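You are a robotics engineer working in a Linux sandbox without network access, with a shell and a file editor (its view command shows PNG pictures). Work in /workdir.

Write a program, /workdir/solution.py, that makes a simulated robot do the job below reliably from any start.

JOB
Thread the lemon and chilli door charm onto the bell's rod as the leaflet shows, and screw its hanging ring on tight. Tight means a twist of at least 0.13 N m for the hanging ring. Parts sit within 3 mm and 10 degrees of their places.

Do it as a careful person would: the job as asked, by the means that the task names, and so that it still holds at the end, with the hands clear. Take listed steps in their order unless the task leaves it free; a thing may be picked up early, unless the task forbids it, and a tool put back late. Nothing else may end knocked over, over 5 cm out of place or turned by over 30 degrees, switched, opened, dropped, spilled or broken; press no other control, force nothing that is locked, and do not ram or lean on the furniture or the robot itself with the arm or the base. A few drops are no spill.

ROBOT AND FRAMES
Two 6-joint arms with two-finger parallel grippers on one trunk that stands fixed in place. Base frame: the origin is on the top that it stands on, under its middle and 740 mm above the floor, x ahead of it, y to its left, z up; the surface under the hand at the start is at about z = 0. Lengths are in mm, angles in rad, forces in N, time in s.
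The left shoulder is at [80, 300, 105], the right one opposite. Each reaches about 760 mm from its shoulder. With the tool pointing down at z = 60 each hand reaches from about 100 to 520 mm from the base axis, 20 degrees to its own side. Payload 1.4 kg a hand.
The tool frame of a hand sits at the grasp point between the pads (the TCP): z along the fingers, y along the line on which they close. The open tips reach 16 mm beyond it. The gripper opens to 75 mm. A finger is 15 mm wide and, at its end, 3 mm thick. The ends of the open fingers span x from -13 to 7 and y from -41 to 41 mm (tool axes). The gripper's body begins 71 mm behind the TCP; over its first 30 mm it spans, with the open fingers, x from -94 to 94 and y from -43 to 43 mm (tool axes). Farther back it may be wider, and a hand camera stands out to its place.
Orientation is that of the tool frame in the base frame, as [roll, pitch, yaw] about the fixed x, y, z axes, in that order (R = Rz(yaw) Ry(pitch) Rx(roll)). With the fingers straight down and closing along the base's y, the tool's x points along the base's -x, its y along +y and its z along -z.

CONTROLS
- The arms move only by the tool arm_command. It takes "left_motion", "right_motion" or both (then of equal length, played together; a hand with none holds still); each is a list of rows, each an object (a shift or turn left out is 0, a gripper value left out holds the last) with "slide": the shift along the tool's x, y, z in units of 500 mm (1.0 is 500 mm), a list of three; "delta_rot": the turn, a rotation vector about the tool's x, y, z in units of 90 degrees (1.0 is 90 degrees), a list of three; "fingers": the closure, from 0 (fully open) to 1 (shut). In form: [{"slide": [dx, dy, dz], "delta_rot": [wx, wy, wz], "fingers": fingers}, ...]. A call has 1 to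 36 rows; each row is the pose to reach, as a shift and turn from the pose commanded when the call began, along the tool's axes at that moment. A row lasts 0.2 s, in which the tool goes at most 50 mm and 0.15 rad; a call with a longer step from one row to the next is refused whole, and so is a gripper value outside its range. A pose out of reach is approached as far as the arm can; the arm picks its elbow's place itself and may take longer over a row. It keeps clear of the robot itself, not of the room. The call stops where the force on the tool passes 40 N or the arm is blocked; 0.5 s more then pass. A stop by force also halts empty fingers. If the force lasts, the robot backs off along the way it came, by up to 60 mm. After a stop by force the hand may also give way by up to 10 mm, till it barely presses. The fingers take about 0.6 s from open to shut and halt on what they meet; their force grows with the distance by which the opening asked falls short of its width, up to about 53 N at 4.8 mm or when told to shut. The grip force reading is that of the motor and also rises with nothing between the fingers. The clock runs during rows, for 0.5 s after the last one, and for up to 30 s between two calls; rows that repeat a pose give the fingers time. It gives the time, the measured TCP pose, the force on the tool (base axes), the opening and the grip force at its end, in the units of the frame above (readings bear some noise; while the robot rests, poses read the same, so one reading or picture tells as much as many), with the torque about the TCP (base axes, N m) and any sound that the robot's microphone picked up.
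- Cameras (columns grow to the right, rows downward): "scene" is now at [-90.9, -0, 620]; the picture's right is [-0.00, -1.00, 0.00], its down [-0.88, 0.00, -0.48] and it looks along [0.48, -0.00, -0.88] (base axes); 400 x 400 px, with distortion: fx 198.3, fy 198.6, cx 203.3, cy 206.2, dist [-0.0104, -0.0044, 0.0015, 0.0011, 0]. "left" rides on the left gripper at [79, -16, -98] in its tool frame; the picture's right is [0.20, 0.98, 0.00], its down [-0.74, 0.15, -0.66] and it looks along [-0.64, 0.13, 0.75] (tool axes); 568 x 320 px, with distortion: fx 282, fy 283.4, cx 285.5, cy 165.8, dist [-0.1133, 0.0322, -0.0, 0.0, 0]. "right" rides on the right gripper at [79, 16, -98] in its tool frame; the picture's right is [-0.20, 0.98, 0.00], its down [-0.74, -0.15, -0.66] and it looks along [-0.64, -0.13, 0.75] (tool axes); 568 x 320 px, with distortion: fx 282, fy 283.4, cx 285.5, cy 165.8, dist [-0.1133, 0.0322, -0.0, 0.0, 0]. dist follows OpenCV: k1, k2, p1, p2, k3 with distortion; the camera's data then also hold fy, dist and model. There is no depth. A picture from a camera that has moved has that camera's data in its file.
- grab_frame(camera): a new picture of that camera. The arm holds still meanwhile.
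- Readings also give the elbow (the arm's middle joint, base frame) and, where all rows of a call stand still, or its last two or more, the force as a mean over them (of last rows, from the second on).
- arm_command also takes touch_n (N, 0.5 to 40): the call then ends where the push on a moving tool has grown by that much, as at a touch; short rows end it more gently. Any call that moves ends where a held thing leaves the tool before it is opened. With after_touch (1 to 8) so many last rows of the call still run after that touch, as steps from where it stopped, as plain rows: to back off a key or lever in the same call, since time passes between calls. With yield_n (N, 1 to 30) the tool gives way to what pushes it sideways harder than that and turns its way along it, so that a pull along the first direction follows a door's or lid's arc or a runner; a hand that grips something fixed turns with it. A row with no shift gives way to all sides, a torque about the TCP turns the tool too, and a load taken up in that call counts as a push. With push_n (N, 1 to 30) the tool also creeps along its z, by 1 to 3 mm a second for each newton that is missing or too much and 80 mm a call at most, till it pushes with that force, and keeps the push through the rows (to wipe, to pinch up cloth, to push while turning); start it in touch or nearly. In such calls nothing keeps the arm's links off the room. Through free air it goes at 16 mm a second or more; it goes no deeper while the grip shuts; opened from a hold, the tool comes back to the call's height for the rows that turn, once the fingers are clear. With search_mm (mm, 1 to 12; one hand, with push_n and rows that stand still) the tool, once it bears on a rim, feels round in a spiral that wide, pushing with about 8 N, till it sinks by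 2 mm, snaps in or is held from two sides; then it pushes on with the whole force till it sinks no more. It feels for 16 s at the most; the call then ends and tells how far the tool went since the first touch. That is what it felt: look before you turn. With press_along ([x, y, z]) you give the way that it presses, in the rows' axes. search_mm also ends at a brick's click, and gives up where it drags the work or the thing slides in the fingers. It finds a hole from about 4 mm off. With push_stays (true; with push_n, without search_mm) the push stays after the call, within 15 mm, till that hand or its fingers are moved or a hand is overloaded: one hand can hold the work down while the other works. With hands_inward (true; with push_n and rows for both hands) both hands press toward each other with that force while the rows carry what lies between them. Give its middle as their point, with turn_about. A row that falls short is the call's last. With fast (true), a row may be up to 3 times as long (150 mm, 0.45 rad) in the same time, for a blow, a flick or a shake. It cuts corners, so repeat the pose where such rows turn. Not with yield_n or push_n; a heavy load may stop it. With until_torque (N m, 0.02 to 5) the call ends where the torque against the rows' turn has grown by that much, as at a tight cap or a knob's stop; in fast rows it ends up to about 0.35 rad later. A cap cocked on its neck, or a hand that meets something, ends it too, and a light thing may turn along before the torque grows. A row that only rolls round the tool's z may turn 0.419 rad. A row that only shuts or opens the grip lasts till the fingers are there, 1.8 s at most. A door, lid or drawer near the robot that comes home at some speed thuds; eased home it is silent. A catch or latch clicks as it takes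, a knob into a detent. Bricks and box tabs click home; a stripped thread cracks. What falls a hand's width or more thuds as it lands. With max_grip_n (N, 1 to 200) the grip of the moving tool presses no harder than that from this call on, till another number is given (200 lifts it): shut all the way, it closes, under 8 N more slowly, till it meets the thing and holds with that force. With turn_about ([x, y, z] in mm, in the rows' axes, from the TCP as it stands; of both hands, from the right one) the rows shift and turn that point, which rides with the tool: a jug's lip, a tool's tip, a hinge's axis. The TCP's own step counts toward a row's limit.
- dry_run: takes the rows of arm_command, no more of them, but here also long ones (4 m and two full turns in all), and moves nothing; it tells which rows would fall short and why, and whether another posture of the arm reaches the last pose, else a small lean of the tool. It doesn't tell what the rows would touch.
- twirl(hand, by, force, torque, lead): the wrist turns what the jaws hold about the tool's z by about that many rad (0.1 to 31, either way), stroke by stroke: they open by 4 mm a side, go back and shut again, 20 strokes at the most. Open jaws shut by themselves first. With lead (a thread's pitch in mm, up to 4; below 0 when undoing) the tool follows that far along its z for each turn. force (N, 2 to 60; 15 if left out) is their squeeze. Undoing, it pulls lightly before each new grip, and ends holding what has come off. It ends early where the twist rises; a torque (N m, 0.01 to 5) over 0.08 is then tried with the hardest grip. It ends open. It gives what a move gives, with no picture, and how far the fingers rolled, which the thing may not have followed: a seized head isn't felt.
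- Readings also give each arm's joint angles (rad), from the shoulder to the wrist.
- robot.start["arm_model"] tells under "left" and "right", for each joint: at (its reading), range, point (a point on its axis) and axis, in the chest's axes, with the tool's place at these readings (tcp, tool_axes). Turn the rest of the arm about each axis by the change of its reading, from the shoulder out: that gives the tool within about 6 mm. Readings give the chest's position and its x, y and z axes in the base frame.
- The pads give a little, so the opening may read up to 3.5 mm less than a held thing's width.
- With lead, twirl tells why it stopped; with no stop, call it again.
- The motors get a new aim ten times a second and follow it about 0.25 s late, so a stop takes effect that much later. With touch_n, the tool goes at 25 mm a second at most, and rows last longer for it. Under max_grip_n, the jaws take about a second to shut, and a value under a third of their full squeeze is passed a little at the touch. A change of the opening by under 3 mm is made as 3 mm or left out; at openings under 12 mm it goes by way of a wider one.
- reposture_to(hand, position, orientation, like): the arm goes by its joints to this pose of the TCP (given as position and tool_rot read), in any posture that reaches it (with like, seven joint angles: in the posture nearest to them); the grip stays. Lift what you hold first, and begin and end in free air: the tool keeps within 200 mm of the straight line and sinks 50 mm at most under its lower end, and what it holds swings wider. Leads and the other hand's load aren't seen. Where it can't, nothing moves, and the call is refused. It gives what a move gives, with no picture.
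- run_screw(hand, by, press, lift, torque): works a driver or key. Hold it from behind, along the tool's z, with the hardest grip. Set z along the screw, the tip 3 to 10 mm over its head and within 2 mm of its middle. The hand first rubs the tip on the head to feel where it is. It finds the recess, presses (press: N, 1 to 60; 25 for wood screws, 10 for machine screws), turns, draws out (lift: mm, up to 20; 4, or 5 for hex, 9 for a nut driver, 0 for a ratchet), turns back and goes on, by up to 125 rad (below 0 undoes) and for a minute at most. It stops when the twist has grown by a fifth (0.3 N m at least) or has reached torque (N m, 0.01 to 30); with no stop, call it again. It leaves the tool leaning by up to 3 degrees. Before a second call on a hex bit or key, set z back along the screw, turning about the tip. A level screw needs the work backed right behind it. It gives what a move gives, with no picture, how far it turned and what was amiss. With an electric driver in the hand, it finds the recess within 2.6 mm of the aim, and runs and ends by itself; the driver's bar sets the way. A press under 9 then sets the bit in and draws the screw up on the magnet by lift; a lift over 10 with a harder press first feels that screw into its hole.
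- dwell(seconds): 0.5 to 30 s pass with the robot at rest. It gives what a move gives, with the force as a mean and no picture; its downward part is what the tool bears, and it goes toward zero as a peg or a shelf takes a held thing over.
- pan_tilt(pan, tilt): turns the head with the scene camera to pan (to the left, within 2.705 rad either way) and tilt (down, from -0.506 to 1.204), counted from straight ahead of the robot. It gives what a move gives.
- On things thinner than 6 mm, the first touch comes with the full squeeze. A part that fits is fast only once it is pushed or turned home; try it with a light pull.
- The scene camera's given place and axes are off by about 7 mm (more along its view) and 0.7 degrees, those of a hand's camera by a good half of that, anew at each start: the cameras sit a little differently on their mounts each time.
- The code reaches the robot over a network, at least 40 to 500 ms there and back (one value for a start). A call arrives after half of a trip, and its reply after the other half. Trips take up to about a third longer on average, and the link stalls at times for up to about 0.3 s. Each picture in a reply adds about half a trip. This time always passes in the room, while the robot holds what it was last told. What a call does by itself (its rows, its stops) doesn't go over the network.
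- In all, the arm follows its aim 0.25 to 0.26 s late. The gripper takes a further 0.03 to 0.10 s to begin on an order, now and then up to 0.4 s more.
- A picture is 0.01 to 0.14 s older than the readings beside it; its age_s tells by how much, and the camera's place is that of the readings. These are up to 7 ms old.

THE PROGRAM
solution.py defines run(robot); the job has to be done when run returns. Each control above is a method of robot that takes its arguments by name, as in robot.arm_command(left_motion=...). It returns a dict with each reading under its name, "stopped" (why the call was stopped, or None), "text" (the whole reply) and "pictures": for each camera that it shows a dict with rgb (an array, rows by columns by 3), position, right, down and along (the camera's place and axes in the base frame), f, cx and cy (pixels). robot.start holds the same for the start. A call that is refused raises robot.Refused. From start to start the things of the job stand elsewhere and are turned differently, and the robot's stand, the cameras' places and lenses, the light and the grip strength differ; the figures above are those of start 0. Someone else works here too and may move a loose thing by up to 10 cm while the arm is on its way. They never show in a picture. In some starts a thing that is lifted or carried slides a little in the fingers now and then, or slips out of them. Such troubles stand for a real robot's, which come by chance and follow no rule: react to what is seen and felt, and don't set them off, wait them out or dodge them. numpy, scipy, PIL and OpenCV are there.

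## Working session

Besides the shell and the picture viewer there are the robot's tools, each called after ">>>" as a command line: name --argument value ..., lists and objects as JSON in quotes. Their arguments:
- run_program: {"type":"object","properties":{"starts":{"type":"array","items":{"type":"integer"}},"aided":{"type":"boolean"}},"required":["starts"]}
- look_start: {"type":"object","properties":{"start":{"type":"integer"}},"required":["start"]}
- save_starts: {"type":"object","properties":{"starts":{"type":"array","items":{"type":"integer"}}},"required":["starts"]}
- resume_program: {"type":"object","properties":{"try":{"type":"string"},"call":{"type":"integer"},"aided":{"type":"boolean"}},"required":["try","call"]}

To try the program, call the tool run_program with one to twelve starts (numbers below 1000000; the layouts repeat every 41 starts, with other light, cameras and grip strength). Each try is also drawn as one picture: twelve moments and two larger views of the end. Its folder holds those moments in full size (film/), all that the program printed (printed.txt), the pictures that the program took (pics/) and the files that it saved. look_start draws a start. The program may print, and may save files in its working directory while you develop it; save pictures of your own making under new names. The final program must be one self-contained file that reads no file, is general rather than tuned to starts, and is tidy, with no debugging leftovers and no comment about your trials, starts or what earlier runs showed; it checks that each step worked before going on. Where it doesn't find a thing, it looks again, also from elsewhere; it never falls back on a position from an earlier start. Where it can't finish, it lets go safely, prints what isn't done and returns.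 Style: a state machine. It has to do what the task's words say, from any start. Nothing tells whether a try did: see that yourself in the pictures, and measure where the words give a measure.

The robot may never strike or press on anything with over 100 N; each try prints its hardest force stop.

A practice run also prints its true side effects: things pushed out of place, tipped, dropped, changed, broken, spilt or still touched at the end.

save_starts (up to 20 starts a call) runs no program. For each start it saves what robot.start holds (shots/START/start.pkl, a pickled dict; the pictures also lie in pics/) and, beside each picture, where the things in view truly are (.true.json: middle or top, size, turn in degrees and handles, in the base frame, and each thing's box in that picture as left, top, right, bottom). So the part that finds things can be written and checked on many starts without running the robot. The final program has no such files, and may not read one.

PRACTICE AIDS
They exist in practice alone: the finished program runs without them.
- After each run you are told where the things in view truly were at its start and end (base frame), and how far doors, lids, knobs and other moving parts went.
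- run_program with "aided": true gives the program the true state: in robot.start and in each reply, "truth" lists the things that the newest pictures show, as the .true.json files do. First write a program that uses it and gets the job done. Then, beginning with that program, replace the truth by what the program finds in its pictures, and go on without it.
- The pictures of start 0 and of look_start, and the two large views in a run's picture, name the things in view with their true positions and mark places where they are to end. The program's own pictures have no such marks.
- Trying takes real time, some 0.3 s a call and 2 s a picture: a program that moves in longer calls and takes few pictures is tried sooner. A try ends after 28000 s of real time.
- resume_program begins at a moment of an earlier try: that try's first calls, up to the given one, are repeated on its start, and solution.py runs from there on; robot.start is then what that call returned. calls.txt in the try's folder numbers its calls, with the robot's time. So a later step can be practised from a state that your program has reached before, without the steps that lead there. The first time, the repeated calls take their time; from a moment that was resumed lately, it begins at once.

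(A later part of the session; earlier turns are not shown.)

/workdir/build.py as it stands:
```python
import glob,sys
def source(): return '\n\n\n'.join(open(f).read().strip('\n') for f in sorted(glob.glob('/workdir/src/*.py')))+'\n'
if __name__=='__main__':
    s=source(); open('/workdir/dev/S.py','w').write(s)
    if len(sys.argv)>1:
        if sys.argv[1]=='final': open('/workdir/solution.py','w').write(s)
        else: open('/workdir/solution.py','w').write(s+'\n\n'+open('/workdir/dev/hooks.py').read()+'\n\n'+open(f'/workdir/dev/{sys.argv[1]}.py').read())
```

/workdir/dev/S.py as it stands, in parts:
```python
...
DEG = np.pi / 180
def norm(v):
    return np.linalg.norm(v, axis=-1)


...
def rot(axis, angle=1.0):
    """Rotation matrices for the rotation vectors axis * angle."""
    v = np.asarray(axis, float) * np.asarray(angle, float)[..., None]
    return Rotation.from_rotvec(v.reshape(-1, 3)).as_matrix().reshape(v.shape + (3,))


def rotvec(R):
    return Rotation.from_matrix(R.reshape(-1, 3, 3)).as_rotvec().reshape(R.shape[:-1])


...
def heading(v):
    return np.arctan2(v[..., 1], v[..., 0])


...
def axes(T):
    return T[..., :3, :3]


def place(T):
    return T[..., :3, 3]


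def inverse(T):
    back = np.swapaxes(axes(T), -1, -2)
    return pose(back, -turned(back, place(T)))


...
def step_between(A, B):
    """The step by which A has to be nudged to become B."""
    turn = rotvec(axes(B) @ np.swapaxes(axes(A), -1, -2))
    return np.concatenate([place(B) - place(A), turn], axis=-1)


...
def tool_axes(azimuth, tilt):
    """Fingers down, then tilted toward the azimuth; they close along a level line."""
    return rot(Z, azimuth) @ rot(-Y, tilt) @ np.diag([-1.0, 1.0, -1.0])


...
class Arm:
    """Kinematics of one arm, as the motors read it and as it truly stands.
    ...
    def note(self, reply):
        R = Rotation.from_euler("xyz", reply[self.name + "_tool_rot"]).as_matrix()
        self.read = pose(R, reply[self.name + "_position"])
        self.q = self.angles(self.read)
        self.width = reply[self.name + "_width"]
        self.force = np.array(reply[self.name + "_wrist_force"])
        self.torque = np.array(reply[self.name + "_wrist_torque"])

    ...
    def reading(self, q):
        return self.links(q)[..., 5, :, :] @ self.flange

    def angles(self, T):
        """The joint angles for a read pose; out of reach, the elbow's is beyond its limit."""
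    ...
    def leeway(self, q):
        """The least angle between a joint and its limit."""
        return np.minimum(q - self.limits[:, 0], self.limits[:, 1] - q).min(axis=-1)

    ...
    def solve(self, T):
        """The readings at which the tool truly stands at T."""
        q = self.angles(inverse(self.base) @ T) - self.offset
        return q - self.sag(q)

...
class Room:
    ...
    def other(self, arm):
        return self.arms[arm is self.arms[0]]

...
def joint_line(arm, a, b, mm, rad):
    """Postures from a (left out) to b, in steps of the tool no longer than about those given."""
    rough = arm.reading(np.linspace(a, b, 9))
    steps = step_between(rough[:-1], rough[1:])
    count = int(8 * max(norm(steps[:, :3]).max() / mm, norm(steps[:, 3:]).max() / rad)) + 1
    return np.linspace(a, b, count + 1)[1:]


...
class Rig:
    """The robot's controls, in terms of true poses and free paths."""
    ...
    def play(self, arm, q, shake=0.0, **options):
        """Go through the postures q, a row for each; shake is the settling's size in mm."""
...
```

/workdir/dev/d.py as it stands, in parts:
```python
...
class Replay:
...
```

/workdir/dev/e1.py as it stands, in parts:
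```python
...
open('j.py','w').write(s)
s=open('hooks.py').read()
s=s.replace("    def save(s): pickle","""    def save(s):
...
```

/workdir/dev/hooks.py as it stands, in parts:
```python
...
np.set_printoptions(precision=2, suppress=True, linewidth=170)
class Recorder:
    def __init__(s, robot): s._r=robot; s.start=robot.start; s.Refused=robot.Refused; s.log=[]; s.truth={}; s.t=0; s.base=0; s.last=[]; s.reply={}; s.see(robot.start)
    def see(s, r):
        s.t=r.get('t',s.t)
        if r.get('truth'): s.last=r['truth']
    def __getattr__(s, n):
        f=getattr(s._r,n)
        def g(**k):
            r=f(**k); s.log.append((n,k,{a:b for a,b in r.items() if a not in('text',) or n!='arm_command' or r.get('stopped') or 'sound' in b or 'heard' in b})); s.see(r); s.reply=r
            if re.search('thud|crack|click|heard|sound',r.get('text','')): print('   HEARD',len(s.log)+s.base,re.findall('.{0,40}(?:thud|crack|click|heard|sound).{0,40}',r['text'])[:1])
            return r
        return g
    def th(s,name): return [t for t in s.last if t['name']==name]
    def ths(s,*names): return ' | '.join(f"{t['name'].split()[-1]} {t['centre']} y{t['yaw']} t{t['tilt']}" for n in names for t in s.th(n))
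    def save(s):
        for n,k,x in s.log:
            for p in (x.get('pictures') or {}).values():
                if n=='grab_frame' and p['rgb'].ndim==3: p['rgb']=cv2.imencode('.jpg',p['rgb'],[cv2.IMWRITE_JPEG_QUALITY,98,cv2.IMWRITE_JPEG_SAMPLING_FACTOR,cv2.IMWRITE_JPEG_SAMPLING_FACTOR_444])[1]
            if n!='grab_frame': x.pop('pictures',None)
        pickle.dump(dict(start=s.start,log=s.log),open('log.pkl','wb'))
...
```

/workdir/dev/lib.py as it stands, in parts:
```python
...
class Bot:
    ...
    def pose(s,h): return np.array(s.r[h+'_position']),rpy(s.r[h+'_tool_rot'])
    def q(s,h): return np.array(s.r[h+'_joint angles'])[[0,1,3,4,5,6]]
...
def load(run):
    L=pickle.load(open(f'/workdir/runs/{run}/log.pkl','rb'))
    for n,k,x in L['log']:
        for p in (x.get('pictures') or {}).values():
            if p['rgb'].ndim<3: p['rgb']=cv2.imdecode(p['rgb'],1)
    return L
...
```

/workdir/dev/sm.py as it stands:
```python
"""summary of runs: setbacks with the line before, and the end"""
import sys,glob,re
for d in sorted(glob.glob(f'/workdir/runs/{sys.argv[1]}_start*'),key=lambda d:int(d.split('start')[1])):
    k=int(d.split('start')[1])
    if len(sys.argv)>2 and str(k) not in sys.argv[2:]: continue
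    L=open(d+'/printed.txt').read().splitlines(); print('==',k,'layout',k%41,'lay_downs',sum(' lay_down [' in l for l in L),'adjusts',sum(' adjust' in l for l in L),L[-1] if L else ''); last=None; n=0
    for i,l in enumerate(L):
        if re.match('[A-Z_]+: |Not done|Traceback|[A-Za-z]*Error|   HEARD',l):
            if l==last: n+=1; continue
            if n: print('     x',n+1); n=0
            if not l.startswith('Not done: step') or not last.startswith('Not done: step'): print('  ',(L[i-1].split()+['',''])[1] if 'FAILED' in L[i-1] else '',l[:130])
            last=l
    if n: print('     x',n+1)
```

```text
 2090 #653 find [74s cpu 7] green [ 405. -244.    5.] err [-5.3 -1.  -2.6] tilt 5/68 yaw 3 0.76 right az-54 t-2 r5 w17+16
 2100 #656 pick FAILED 
PICK: the green chilli is not where it lay
 2100 #656 recover [0s cpu 0] 
 2154 #675 find [54s cpu 7] green [ 407. -243.    3.] err [-3.3 -0.1 -4.5] tilt 4/68 yaw 1 0.70 right az-56 t0 r4 w17+10
 2164 #678 pick FAILED 
PICK: the green chilli is not where it lay
 2164 #678 recover [0s cpu 0] 
 2192 #686 find [28s cpu 6] green [ 406. -243.    5.] err [-3.6 -0.2 -3.3] tilt 6/68 yaw 3 0.72 right az-54 t-3 r5 w17+16
 2206 #690 pick FAILED 
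PICK: the green chilli is not where it lay
 2206 #690 recover [0s cpu 0] 
 2290 #716 find FAILED 
FIND: the green chilli could not be measured
 2290 #716 recover [0s cpu 0] 
 2366 #740 find [76s cpu 8] green [ 407. -244.    4.] err [-3.3 -1.4 -3.9] tilt 0/68 yaw -1 0.77 right az-58 t-0 r-0 w17+16
 2376 #743 pick FAILED 
PICK: the green chilli is not where it lay
 2376 #743 recover [0s cpu 0] 
 2407 #753 find [31s cpu 5] green [ 407. -244.    5.] err [-3.  -0.9 -3. ] tilt 4/68 yaw 1 0.73 right az-56 t1 r4 w17+16
 2421 #757 pick FAILED 
PICK: the green chilli is not where it lay
 2421 #757 recover [0s cpu 0] 
 2459 #769 find FAILED 
FIND: the green chilli could not be measured
 2459 #769 recover [0s cpu 0] 
 2547 #795 find FAILED 
FIND: the green chilli could not be measured
 2547 #795 recover [0s cpu 0] 
 2587 #807 find [40s cpu 10] green [ 406. -243.    4.] err [-4.  -0.3 -3.9] tilt 7/68 yaw 1 0.71 right az-56 t0 r7 w17+10
 2598 #810 pick FAILED 
PICK: the green chilli is not where it lay
 2598 #810 give_up [0s cpu 0] 
Not done: step 7, the green chilli, is not on the rod
Not done: step 8, the hanging ring, is not on the rod
Not done: the ring is not tight
 2603 #811 clear [5s cpu 0] 
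calls 811 t 2603.2 real 2152 cpu 320

start 151: the program ran to its end; ended at 1281 s after 467 calls; force stops 0; side effects: none; picture: runs/032_start151/film.png
truly, at the start (base frame, mm): coal bead middle [178.0, 182.0, 10.0], turned 0.0 degrees; resin lemon middle [375.0, 107.0, 22.0], turned 173.0 degrees; resin chilli middle [242.0, -158.0, 11.0], turned -84.0 degrees; resin chilli middle [371.0, -159.0, 11.0], turned -95.0 degrees; resin chilli middle [281.0, -161.0, 11.0], turned 86.0 degrees; resin chilli middle [328.0, -159.0, 11.0], turned -86.0 degrees; resin chilli middle [410.0, -161.0, 11.0], turned 94.0 degrees; hanging ring middle [271.0, 191.0, 16.0], turned -126.0 degrees; lemon board middle [296.0, 240.0, 12.0], turned -90.0 degrees; chilli tray middle [326.0, -160.0, 6.0], turned -90.0 degrees; charm leaflet middle [583.0, 174.0, 133.0], turned -93.0 degrees; bell rod middle [286.0, 40.0, 114.0], turned -90.0 degrees; threading block middle [286.0, 40.0, 14.0], turned -90.0 degrees
truly, at the end (base frame, mm): resin lemon middle [287.0, 41.0, 101.0], turned -121.0 degrees; resin chilli middle [289.0, 37.0, 133.0], turned -91.0 degrees; resin chilli middle [285.0, 44.0, 147.0], turned 79.0 degrees; resin chilli middle [281.0, -161.0, 11.0], turned 86.0 degrees; resin chilli middle [284.0, 44.0, 175.0], turned 95.0 degrees; resin chilli middle [290.0, 37.0, 161.0], turned -77.0 degrees; hanging ring middle [271.0, 191.0, 16.0], turned -126.0 degrees; lemon board middle [296.0, 240.0, 12.0], turned -90.0 degrees; bell rod middle [287.0, 40.0, 114.0], turned -91.0 degrees; threading block middle [286.0, 40.0, 14.0], turned -90.0 degrees; charm leaflet middle [583.0, 174.0, 133.0], turned -93.0 degrees; chilli tray middle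 [326.0, -160.0, 6.0], turned -90.0 degrees
r [0s cpu 0] 
 1262 #456 check FAILED l w74.8 F[-0.5 -1.2 -0.6] q[ 1.01 -0.31  2.01  1.42  2.34  0.83] 
CHECK: the left arm was stopped: left hand out of reach, approached as far as the arm can
 1262 #456 recover [0s cpu 0] 
 1264 #457 check FAILED l w74.8 F[-1.8 -0.6 -0.7] q[ 1.01 -0.31  2.01  1.42  2.34  0.83] 
CHECK: the left arm was stopped: left hand out of reach, approached as far as the arm can
 1264 #457 recover [0s cpu 0] 
 1265 #458 check FAILED l w74.8 F[-0.5  0.9 -0.5] q[ 1.01 -0.31  2.01  1.42  2.34  0.83] 
CHECK: the left arm was stopped: left hand out of reach, approached as far as the arm can
 1265 #458 recover [0s cpu 0] 
 1266 #459 check FAILED l w74.8 F[ 0.1 -0.9 -1.6] q[ 1.01 -0.31  2.01  1.42  2.34  0.83] 
CHECK: the left arm was stopped: left hand out of reach, approached as far as the arm can
 1266 #459 recover [0s cpu 0] 
 1267 #460 check FAILED l w74.8 F[-0.2  0.  -0.8] q[ 1.01 -0.31  2.01  1.42  2.34  0.83] 
CHECK: the left arm was stopped: left hand out of reach, approached as far as the arm can
 1267 #460 recover [0s cpu 0] 
 1268 #461 check FAILED l w74.8 F[-0.8  0.1 -0.9] q[ 1.01 -0.31  2.01  1.42  2.34  0.83] 
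CHECK: the left arm was stopped: left hand out of reach, approached as far as the arm can
 1268 #461 recover [0s cpu 0] 
 1270 #462 check FAILED l w74.8 F[-0.1 -0.2 -1.9] q[ 1.01 -0.31  2.01  1.42  2.34  0.83] 
CHECK: the left arm was stopped: left hand out of reach, approached as far as the arm can
 1270 #462 recover [0s cpu 0] 
 1271 #463 check FAILED l w74.8 F[ 0.3 -0.6 -1.6] q[ 1.01 -0.31  2.01  1.42  2.34  0.83] 
CHECK: the left arm was stopped: left hand out of reach, approached as far as the arm can
 1271 #463 recover [0s cpu 0] 
 1272 #464 check FAILED l w74.8 F[-0.8  2.2 -2.5] q[ 1.01 -0.31  2.01  1.42  2.34  0.83] 
CHECK: the left arm was stopped: left hand out of reach, approached as far as the arm can
 1272 #464 recover [0s cpu 0] 
 1273 #465 check FAILED l w74.8 F[-1.2  0.9 -0.9] q[ 1.01 -0.31  2.01  1.42  2.34  0.83] 
CHECK: the left arm was stopped: left hand out of reach, approached as far as the arm can
 1273 #465 give_up [0s cpu 0] 
Not done: step 6, the red chilli, is not on the rod
Not done: step 7, the green chilli, is not on the rod
Not done: step 8, the hanging ring, is not on the rod
Not done: the ring is not tight
Not done: a hand may not be clear: the left arm was stopped: left hand out of reach, approached as far as the arm can
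 1281 #467 clear [8s cpu 0] 
calls 467 t 1280.7 real 1165 cpu 100

start 157: the program ran to its end; ended at 1063 s after 386 calls; force stops 0; side effects: none; picture: runs/032_start157/film.png
truly, at the start (base frame, mm): coal bead middle [286.0, 182.0, 18.0], turned 107.0 degrees; resin lemon middle [295.0, 259.0, 35.0], turned 126.0 degrees; resin chilli middle [194.0, -242.0, 7.0], turned 107.0 degrees; resin chilli middle [371.0, -159.0, 11.0], turned -95.0 degrees; resin chilli middle [281.0, -161.0, 11.0], turned 86.0 degrees; resin chilli middle [328.0, -159.0, 11.0], turned -86.0 degrees; resin chilli middle [410.0, -161.0, 11.0], turned 94.0 degrees; hanging ring middle [242.0, 187.0, 16.0], turned -19.0 degrees; lemon board middle [296.0, 240.0, 12.0], turned -90.0 degrees; chilli tray middle [326.0, -160.0, 6.0], turned -90.0 degrees; charm leaflet middle [591.0, 134.0, 133.0], turned -86.0 degrees; bell rod middle [286.0, 40.0, 114.0], turned -90.0 degrees; threading block middle [286.0, 40.0, 14.0], turned -90.0 degrees
truly, at the end (base frame, mm): resin lemon middle [287.0, 40.0, 101.0], turned 179.0 degrees; resin chilli middle [194.0, -242.0, 7.0], turned 107.0 degrees; resin chilli middle [284.0, 44.0, 175.0], turned 94.0 degrees; resin chilli middle [288.0, 36.0, 133.0], turned -91.0 degrees; resin chilli middle [285.0, 43.0, 147.0], turned 79.0 degrees; resin chilli middle [289.0, 37.0, 161.0], turned -76.0 degrees; hanging ring middle [242.0, 187.0, 16.0], turned -19.0 degrees; lemon board middle [296.0, 240.0, 12.0], turned -90.0 degrees; chilli tray middle [326.0, -160.0, 6.0], turned -90.0 degrees
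  0.1] tip [285.9  41.6 207.5]
  722 #272 line_up [26s cpu 2] az-74 t26 r-0 depth 62
  730 #276 thread [9s cpu 0] 
  741 #279 check [11s cpu 1] green [289.  39. 161.] err [0.1 1.2 0. ] tilt 0/0 yaw 2 0.77 z 161.0 yaw 15.4 rod [286.0, 40.0, 114.0] y-90.0 t0
  759 #284 find [18s cpu 4] red c [ 367. -160.    9.] err [-3.6 -1.  -2.1] tilt 7/0 yaw 2 0.91 right az87 t1 r-7 w17+10
  787 #293 pick [28s cpu 0] w 16.4 red c [ 365. -160.   70.] err [-1.3  1.   0.4] tilt 7/3 yaw 0
  787 #293 line_up [0s cpu 0] 
  807 #300 lay_down [20s cpu 1] 
  817 #304 find [10s cpu 2] red c [422.   3.   5.] err [-1.6 -0.  -2. ] tilt 0/0 yaw 2 0.88 left az-60 t30 r0 w17+16
  846 #314 pick [29s cpu 0] w 16.1 red c [410.  26.  66.] err [ 0.2  2.2 -0.1] tilt 0/0 yaw 3
   sight 0.82 0.90 [97. 84.] [46. 36.] miss [26.1  3.4  6.5] lean [-1.4 -0.3] tip [284.7  40.5 207. ]
   sight 0.78 0.81 [87. 92.] [19. 37.] miss [-1.1  0.2  8.2] lean [-0.2 -0.3] tip [285.4  40.5 207. ]
  866 #324 line_up [19s cpu 1] az-87 t30 r-2 depth 48
  873 #328 thread [8s cpu 0] 
  885 #331 check [12s cpu 1] red c [283.  45. 175.] err [-1.4  0.7  0.4] tilt 0/0 yaw 1 0.79 z 175.4 yaw -174.7 rod [286.0, 40.0, 114.0] y-90.0 t0
  908 #338 find FAILED 
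FIND: no green chilli can be taken as it lies
  908 #338 recover [0s cpu 0] 
  923 #343 find FAILED 
FIND: no green chilli can be taken as it lies
  923 #343 recover [0s cpu 0] 
  937 #347 find FAILED 
FIND: no green chilli can be taken as it lies
  937 #347 recover [0s cpu 0] 
  952 #352 find FAILED 
FIND: no green chilli can be taken as it lies
  952 #352 recover [0s cpu 0] 
  965 #356 find FAILED 
FIND: no green chilli can be taken as it lies
  965 #356 recover [0s cpu 0] 
  980 #361 find FAILED 
FIND: no green chilli can be taken as it lies
  980 #361 recover [0s cpu 0] 
  994 #365 find FAILED 
FIND: no green chilli can be taken as it lies
  994 #365 recover [0s cpu 0] 
 1015 #372 find FAILED 
FIND: no green chilli can be taken as it lies
 1015 #372 recover [0s cpu 0] 
 1029 #376 find FAILED 
FIND: no green chilli can be taken as it lies
 1029 #376 recover [0s cpu 0] 
 1041 #380 find FAILED 
FIND: no green chilli can be taken as it lies
 1041 #380 recover [0s cpu 0] 
 1057 #385 find FAILED 
FIND: no green chilli can be taken as it lies
 1057 #385 give_up [0s cpu 0] 
Not done: step 7, the green chilli, is not on the rod
Not done: step 8, the hanging ring, is not on the rod
Not done: the ring is not tight
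 1063 #386 clear [6s cpu 0] 
calls 386 t 1063.4 real 987 cpu 109

start 158: the program ran to its end; ended at 791 s after 277 calls; force stops 0; side effects: none; picture: runs/032_start158/film.png
truly, at the start (base frame, mm): coal bead middle [323.0, 131.0, 18.0], turned -1.0 degrees; resin lemon middle [285.0, 215.0, 35.0], turned -86.0 degrees; resin chilli middle [120.0, -203.0, 7.0], turned -72.0 degrees; resin chilli middle [321.0, -209.0, 11.0], turned -95.0 degrees; resin chilli middle [181.0, -244.0, 11.0], turned -82.0 degrees; resin chilli middle [278.0, -209.0, 11.0], turned -86.0 degrees; resin chilli middle [360.0, -211.0, 11.0], turned 94.0 degrees; hanging ring middle [212.0, 245.0, 16.0], turned -44.0 degrees; chilli tray middle [276.0, -210.0, 6.0], turned -90.0 degrees; lemon board middle [253.0, 172.0, 12.0], turned -86.0 degrees; charm leaflet middle [543.0, 70.0, 133.0], turned -92.0 degrees; bell rod middle [236.0, -10.0, 114.0], turned -90.0 degrees; threading block middle [236.0, -10.0, 14.0], turned -90.0 degrees
truly, at the end (base frame, mm): resin lemon middle [236.0, -10.0, 101.0], turned -49.0 degrees; resin chilli middle [120.0, -203.0, 7.0], turned -72.0 degrees; resin chilli middle [321.0, -209.0, 11.0], turned -95.0 degrees; resin chilli middle [181.0, -244.0, 11.0], turned -82.0 degrees; resin chilli middle [235.0, -6.0, 147.0], turned 79.0 degrees; resin chilli middle [238.0, -14.0, 133.0], turned -91.0 degrees; hanging ring middle [212.0, 245.0, 16.0], turned -44.0 degrees; chilli tray middle [276.0, -210.0, 6.0], turned -90.0 degrees; lemon board middle [253.0, 172.0, 12.0], turned -86.0 degrees
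0.93 [98. 91.] [61. 65.] miss [-24.    0.6   9.6] lean [-0.4  0. ] tip [237.  -10.7 209.6]
   sight 0.78 0.93 [102.  89.] [71. 65.] miss [-0.1  0.5  7.6] lean [-0.  0.] tip [237.7 -11.2 209.5]
  350 #133 line_up [26s cpu 2] az90 t24 r-1 depth 90
  360 #137 thread [11s cpu 0] 
  372 #140 check [11s cpu 1] green [239. -15. 134.] err [ 1.3 -1.2  1.4] tilt 0/0 yaw 0 0.88 z 134.3 yaw -0.5 rod [236.0, -10.0, 114.0] y-90.0 t0
  384 #144 find [12s cpu 1] red c [ 276. -211.   10.] err [-2.3 -1.7 -0.7] tilt 0/0 yaw 2 0.91 right az-84 t20 r0 w17+16
  407 #153 pick [23s cpu 0] w 16.0 red c [ 273. -201.   71.] err [-2.9  0.3  1.8] tilt 16/14 yaw 1
   sight 0.78 0.92 [105.  84.] [70. 64.] miss [26.  -2.2  8. ] lean [ 0.2 -0.9] tip [236.6 -11.9 208.7]
   sight 0.77 0.88 [106.  88.] [23. 62.] miss [-0.4  0.4  6.2] lean [ 0.1 -0.1] tip [236.4 -11.7 208.6]
  428 #163 line_up [21s cpu 1] az80 t21 r0 depth 76
  437 #167 thread [9s cpu 0] 
  448 #170 check [11s cpu 1] red c [234.  -7. 148.] err [-0.7 -1.5  1.3] tilt 0/0 yaw 1 0.87 z 148.3 yaw 170.4 rod [236.0, -10.0, 114.0] y-90.0 t0
  473 #178 find FAILED 
FIND: no green chilli can be taken as it lies
  473 #178 recover [0s cpu 0] 
  525 #195 find FAILED 
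FIND: no green chilli can be taken as it lies
  525 #195 recover [0s cpu 0] 
  573 #210 find FAILED 
FIND: no green chilli can be taken as it lies
  573 #210 recover [0s cpu 0] 
  629 #227 find FAILED 
FIND: no green chilli can be taken as it lies
  629 #227 recover [0s cpu 0] 
  678 #242 find FAILED 
FIND: no green chilli can be taken as it lies
  678 #242 recover [0s cpu 0] 
  702 #250 find FAILED 
FIND: the green chilli could not be measured
  702 #250 recover [0s cpu 0] 
  713 #254 find FAILED 
FIND: no green chilli can be taken as it lies
  713 #254 recover [0s cpu 0] 
  726 #258 find FAILED 
FIND: no green chilli can be taken as it lies
  726 #258 recover [0s cpu 0] 
  740 #262 find FAILED 
FIND: no green chilli can be taken as it lies
  740 #262 recover [0s cpu 0] 
  762 #270 find FAILED 
FIND: no green chilli can be taken as it lies
  762 #270 recover [0s cpu 0] 
  783 #276 find FAILED 
FIND: no green chilli can be taken as it lies
  783 #276 give_up [0s cpu 0] 
Not done: step 5, the green chilli, is not on the rod
Not done: step 6, the red chilli, is not on the rod
Not done: step 7, the green chilli, is not on the rod
Not done: step 8, the hanging ring, is not on the rod
Not done: the ring is not tight
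  791 #277 clear [8s cpu 0] 
calls 277 t 791.4 real 754 cpu 117
```

```bash
cd /workdir/dev; python - <<'EOF'
s=open('hooks.py').read()
s=s.replace("class Recorder:","""import builtins
def print(*a,**k):
    with open('dev.txt','a') as f: builtins.print(*a,file=f)
    if a and re.match('The charm|calls|Traceback',str(a[0])): builtins.print(*a)
class Recorder:""",1)
open('hooks.py','w').write(s)
s=open('sm.py').read()
s=s.replace("open(d+'/printed.txt')","open(d+('/dev.txt' if os.path.exists(d+'/dev.txt') else '/printed.txt'))").replace("import sys,","import os,sys,")
open('sm.py','w').write(s)
EOF
python sm.py 032 | grep -v "Not done" | cut -c1-105
```

```text
== 123 layout 0 lay_downs 3 adjusts 0 calls 331 t 932.8 real 852 cpu 69
   #18 CALIBRATE: the left arm was stopped: left hand out of reach, approached as far as the arm can
   #321 CHECK: the left arm was stopped: left hand out of reach, approached as far as the arm can
     x 9
== 125 layout 2 lay_downs 7 adjusts 0 calls 706 t 1643.8 real 1883 cpu 154
== 126 layout 3 lay_downs 6 adjusts 0 calls 500 t 1599.3 real 1562 cpu 308
   #15 CALIBRATE: the left arm was stopped: left hand out of reach, approached as far as the arm can
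   #438 LINE_UP: the hanging ring and the rod don't show as expected
     x 3
   #467 FIND: no hanging ring can be taken as it lies
     x 8
== 129 layout 6 lay_downs 6 adjusts 0 calls 388 t 1023.7 real 971 cpu 101
   #376 CHECK: the left arm was stopped: left hand out of reach, approached as far as the arm can
     x 10
== 130 layout 7 lay_downs 6 adjusts 0 calls 361 t 1009.0 real 948 cpu 123
   #161 PICK: the fingers did not close on the red chilli
   #321 FIND: no red chilli can be taken as it lies
     x 10
== 132 layout 9 lay_downs 4 adjusts 0 calls 686 t 1462.9 real 1676 cpu 112
   #314 PICK: the green chilli is not where it lay
== 137 layout 14 lay_downs 0 adjusts 0 calls 123 t 420.2 real 444 cpu 107
   #80 FIND: no lemon can be taken as it lies
     x 11
== 143 layout 20 lay_downs 5 adjusts 0 calls 681 t 1610.0 real 1833 cpu 123
== 146 layout 23 lay_downs 10 adjusts 0 calls 811 t 2603.2 real 2152 cpu 320
   #136 FIND: the green chilli could not be measured
     x 2
   #167 PICK: the green chilli is not where it lay
     x 2
   #353 FIND: no red chilli can be taken as it lies
   #423 PICK: the green chilli is not where it lay
   #488 FIND: the red chilli could not be measured
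   #492 FIND: no red chilli can be taken as it lies
     x 5
   #598 PICK: the green chilli is not where it lay
     x 5
   #716 FIND: the green chilli could not be measured
   #743 PICK: the green chilli is not where it lay
     x 2
   #769 FIND: the green chilli could not be measured
     x 2
   #810 PICK: the green chilli is not where it lay
== 151 layout 28 lay_downs 6 adjusts 0 calls 467 t 1280.7 real 1165 cpu 100
   #105 THREAD: the lemon did not go over the rod's tip
     x 3
   #244 LINE_UP: the left arm was stopped: left hand out of reach, approached as far as the arm can
     x 2
   #455 CHECK: the left arm was stopped: left hand out of reach, approached as far as the arm can
     x 11
== 157 layout 34 lay_downs 4 adjusts 0 calls 386 t 1063.4 real 987 cpu 109
   #113 PICK: the green chilli is not where it lay
   #338 FIND: no green chilli can be taken as it lies
     x 11
== 158 layout 35 lay_downs 0 adjusts 0 calls 277 t 791.4 real 754 cpu 117
   #109 FIND: no green chilli can be taken as it lies
     x 6
   #250 FIND: the green chilli could not be measured
   #254 FIND: no green chilli can be taken as it lies
     x 5
```

```bash
cd /workdir/dev; cat > t21.py <<'EOF'
from d import *
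allq={'left':[],'right':[]}
for d in sorted(glob.glob('/workdir/runs/032_*')):
    run=d.split('/')[-1]; L=load(run); rig=Rig(Replay.__new__(Replay)) if 0 else None
    arms={n:Arm(n,L['start']) for n in('left','right')}; prev=None
    for i,(n,k,x) in enumerate(L['log'],1):
        if n!='arm_command': continue
        h='left' if 'left_motion' in k else 'right'; a=arms[h]; r=k[h+'_motion']; A=a.read.copy()
        for b in arms.values(): b.note(x)
        if 'slide' not in r[0]: continue
        P=A@pose(rot(np.array([w['delta_rot'] for w in r])*np.pi/2),np.array([w['slide'] for w in r])*500); q=a.angles(P)
        key=[kk for kk in x if 'out of reach' in kk]
        if key:
            if prev!=i-1:
                j=norm(place(P)-place(a.read)).argmin(); print(run,i,h,key[0][:0],x[key[0]],'rows',len(r),'nearest',j,'miss',step_between(P[j],a.read).round(2),'\n  q',a.q,'next',q[min(j+1,len(q)-1)],'p',place(a.read).round(),'other',place(arms['right'].read).round(), {kk:v for kk,v in x.items() if kk in('text','stopped')})
            prev=i
        else: allq[h].append(q)
print(arms['left'].limits.T)
for h in allq: Q=np.vstack(allq[h]); print(h,Q.min(0),Q.max(0)); allq[h]=Q
pickle.dump(allq,open('allq.pkl','wb'))
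EOF
python t21.py
```

```text
032_start123 18 left  row 12 (row 12: the arm would meet the robot's body; short by 11.0 mm and 0.07 rad) rows 24 nearest 10 miss [-0.88 -0.13 -1.32 -0.01  0.   -0.  ] 
  q [ 1.47 -0.67  2.37  0.95  1.87  0.09] next [ 1.52 -0.73  2.44  0.91  1.92  0.19] p [123. 128. 111.] other [ 222. -494.  172.] {'stopped': None}
032_start123 321 left  row 7 (row 7: the arm would meet the other arm; short by 4.0 mm and 0.017 rad) rows 22 nearest 6 miss [-4.23 -3.73 -2.97  0.01  0.   -0.02] 
  q [ 1.09 -0.41  2.19  0.93  2.22  0.36] next [ 0.94 -0.41  2.17  0.95  2.18  0.32] p [239. 147. 142.] other [234.  -2. 241.] {'stopped': None}
032_start126 15 left  row 4 (row 4: the arm would meet the robot's body; short by 6.0 mm and 0.035 rad) rows 14 nearest 10 miss [-3.45 -2.27  4.49  0.01  0.01  0.04] 
  q [ 1.33 -0.8   2.53  0.87  1.87  0.37] next [ 1.29 -0.83  2.57  0.84  1.83  0.3 ] p [133. 145.  84.] other [ 222. -492.  171.] {'stopped': None}
032_start126 455 left  row 8 (row 8: the arm would meet the robot's body; short by 4.0 mm and 0.0 rad) rows 10 nearest 6 miss [ 1.91 -0.55 -1.08 -0.01 -0.01  0.  ] 
  q [ 0.35 -0.26  2.39  0.9   1.59 -0.03] next [ 0.35 -0.25  2.41  0.88  1.59 -0.03] p [225. 244.  37.] other [ 221. -497.  175.] {'stopped': None}
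032_start129 376 left  row 11 (row 11: the arm would meet the other arm; short by 15.0 mm and 0.07 rad) rows 22 nearest 9 miss [ 1.11  0.76  0.65 -0.    0.    0.01] 
  q [ 0.68 -0.51  2.07  1.34  2.18  0.71] next [ 0.55 -0.5   2.07  1.32  2.13  0.65] p [227. 259. 170.] other [283.  92. 245.] {'stopped': None}
032_start151 244 left  row 13 (row 13: the arm would meet the other arm; short by 15.0 mm and 0.052 rad) rows 16 nearest 11 miss [-4.76 -6.62 -1.72 -0.   -0.   -0.03] 
  q [ 0.63 -0.33  1.92  1.27  1.77  0.55] next [ 0.71 -0.33  1.91  1.29  1.79  0.58] p [236. 183. 167.] other [310.  46. 239.] {'stopped': None}
032_start151 249 left  row 1 (row 1: the arm would meet the other arm; short by 17.0 mm and 0.087 rad) rows 22 nearest 0 miss [10.52 13.59  4.48  0.02  0.    0.09] 
  q [ 0.64 -0.33  1.92  1.27  1.77  0.56] next [ 0.78 -0.36  1.98  1.22  1.73  0.54] p [235. 182. 167.] other [308.  46. 242.] {'stopped': None}
032_start151 455 left  row 13 (row 13: the arm would meet the other arm; short by 9.0 mm and 0.087 rad) rows 30 nearest 11 miss [ 0.73  0.53 -0.41  0.   -0.    0.  ] 
  q [ 1.01 -0.31  2.01  1.42  2.34  0.83] next [ 0.95 -0.32  1.99  1.41  2.31  0.84] p [226. 209. 166.] other [284.  51. 242.] {'stopped': None}
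[[-2.58 -1.54  0.39 -1.54  0.23 -2.06]
 [ 3.02  2.06  3.05  1.54  2.91  2.06]]
left [-2.2  -1.18  0.62 -3.09  0.32 -2.83] [2.32 1.1  2.8  3.13 2.72 1.95]
right [-0.94 -1.01  0.24  0.14  0.6  -2.01] [2.37 1.03 2.63 1.51 2.58 2.02]
```

```bash
cd /workdir/dev; cat > k1.py <<'EOF'
@recorded
def run(robot):
    rig=Rig(robot); rng=np.random.default_rng(1); L,R=rig.arms; out=[]
    def go(a,T): rig.play(a,joint_line(a,a.angles(a.aim),a.solve(T),28,.1))
    def dry(a,q):
        way=np.linspace(a.angles(a.aim),q,25)[1:]; way=np.vstack([way[:12:3],np.linspace(way[11],q,32)])
        st=inverse(a.aim)@a.reading(way)
        rows=[{"slide":list(s/500),"delta_rot":list(t/(np.pi/2))} for s,t in zip(place(st),rotvec(axes(st)))]
        try: r=robot._r.dry_run(**{a.name+'_motion':rows})
        except robot.Refused as e: print('refused',e); return
        if len(out)<3: print(r['text'][:600],list(r))
        out.append((a.name,way,rig.room.other(a).q,r['text']))
    def sample(a,lo,hi,tl):
        while 1:
            p=rng.uniform(lo,hi); q=a.solve(pose(tool_axes(heading(p-a.point[0])+rng.uniform(-2,2),rng.uniform(*tl)*DEG),p))
            if a.leeway(q)>.03 and abs(q[0])<2.4: return q
    go(R,pose(tool_axes(-.8,.4),[240,-490,170]))
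    for _ in range(260): dry(L,sample(L,[-20,-200,10],[260,400,150],(-20,45)))
    for p,az in(([236,-10,245],90),([286,90,245],84),([286,40,180],80)):
        go(R,pose(tool_axes(-.3,.4),[330,-330,290])); go(R,pose(tool_axes(az*DEG,.5),np.array(p)+[0,0,0]) if p[2]>200 else pose(tool_axes(az*DEG,.5),[340,-60,200]))
        for _ in range(70): dry(L,sample(L,place(R.read)-[200,100,120],place(R.read)+[120,160,60],(20,80)))
    pickle.dump(out,open('dry.pkl','wb'))
EOF
cd ..; python build.py k1
```

```text
(no output)
```

>>> run_program --starts '[0]' --aided true

```text
start 0: the program ran to its end; ended at 49 s after 477 calls; force stops 0; side effects: none; picture: runs/033_start0/film.png
truly, at the start (base frame, mm): coal bead middle [378.0, 241.0, 10.0], turned 75.0 degrees; resin lemon middle [250.0, 259.0, 35.0], turned 50.0 degrees; resin chilli middle [192.0, -208.0, 11.0], turned -84.0 degrees; resin chilli middle [321.0, -209.0, 11.0], turned -95.0 degrees; resin chilli middle [133.0, -206.0, 7.0], turned -76.0 degrees; resin chilli middle [278.0, -209.0, 11.0], turned -86.0 degrees; resin chilli middle [360.0, -211.0, 11.0], turned 94.0 degrees; hanging ring middle [338.0, 200.0, 8.0], turned 179.0 degrees; chilli tray middle [276.0, -210.0, 6.0], turned -90.0 degrees; lemon board middle [246.0, 190.0, 12.0], turned -90.0 degrees; charm leaflet middle [529.0, 34.0, 133.0], turned -86.0 degrees; bell rod middle [236.0, -10.0, 114.0], turned -90.0 degrees; threading block middle [236.0, -10.0, 14.0], turned -90.0 degrees
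truly, at the end (base frame, mm): coal bead middle [378.0, 241.0, 10.0], turned 75.0 degrees; resin lemon middle [250.0, 259.0, 35.0], turned 50.0 degrees; resin chilli middle [192.0, -208.0, 11.0], turned -84.0 degrees; resin chilli middle [321.0, -209.0, 11.0], turned -95.0 degrees; resin chilli middle [133.0, -206.0, 7.0], turned -76.0 degrees; resin chilli middle [278.0, -209.0, 11.0], turned -86.0 degrees; resin chilli middle [360.0, -211.0, 11.0], turned 94.0 degrees; hanging ring middle [338.0, 200.0, 8.0], turned 179.0 degrees; bell rod middle [236.0, -10.0, 114.0], turned -90.0 degrees; lemon board middle [246.0, 190.0, 12.0], turned -90.0 degrees; threading block middle [236.0, -10.0, 14.0], turned -90.0 degrees; charm leaflet middle [529.0, 34.0, 133.0], turned -86.0 degrees; chilli tray middle [276.0, -210.0, 6.0], turned -90.0 degrees
calls 7 t 44.7 real 80 cpu 4
```

```bash
cd /workdir; cut -c1-700 runs/033_start0/dev.txt | head -8
```

```text
left hand would fall short: row 26, 27, 28, 29, 30, 31, 32, 33, 34, 35, 36 (row 26: the arm would meet the robot's body; short by 3.0 mm and 0.035 rad; no clear posture reaches the last pose from here) ['stopped', 'text', 'left hand would fall short', 'truth', 'pictures']
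left hand would fall short: row 27, 28, 29, 30, 31, 32, 33, 34, 35, 36 (row 27: the arm would meet the robot's body; short by 5.0 mm and 0.0 rad; no clear posture reaches the last pose from here) ['stopped', 'text', 'left hand would fall short', 'truth', 'pictures']
every row is in reach ['stopped', 'text', 'every row is in reach', 'truth', 'pictures']
calls 7 t 44.7 real 80 cpu 4
```

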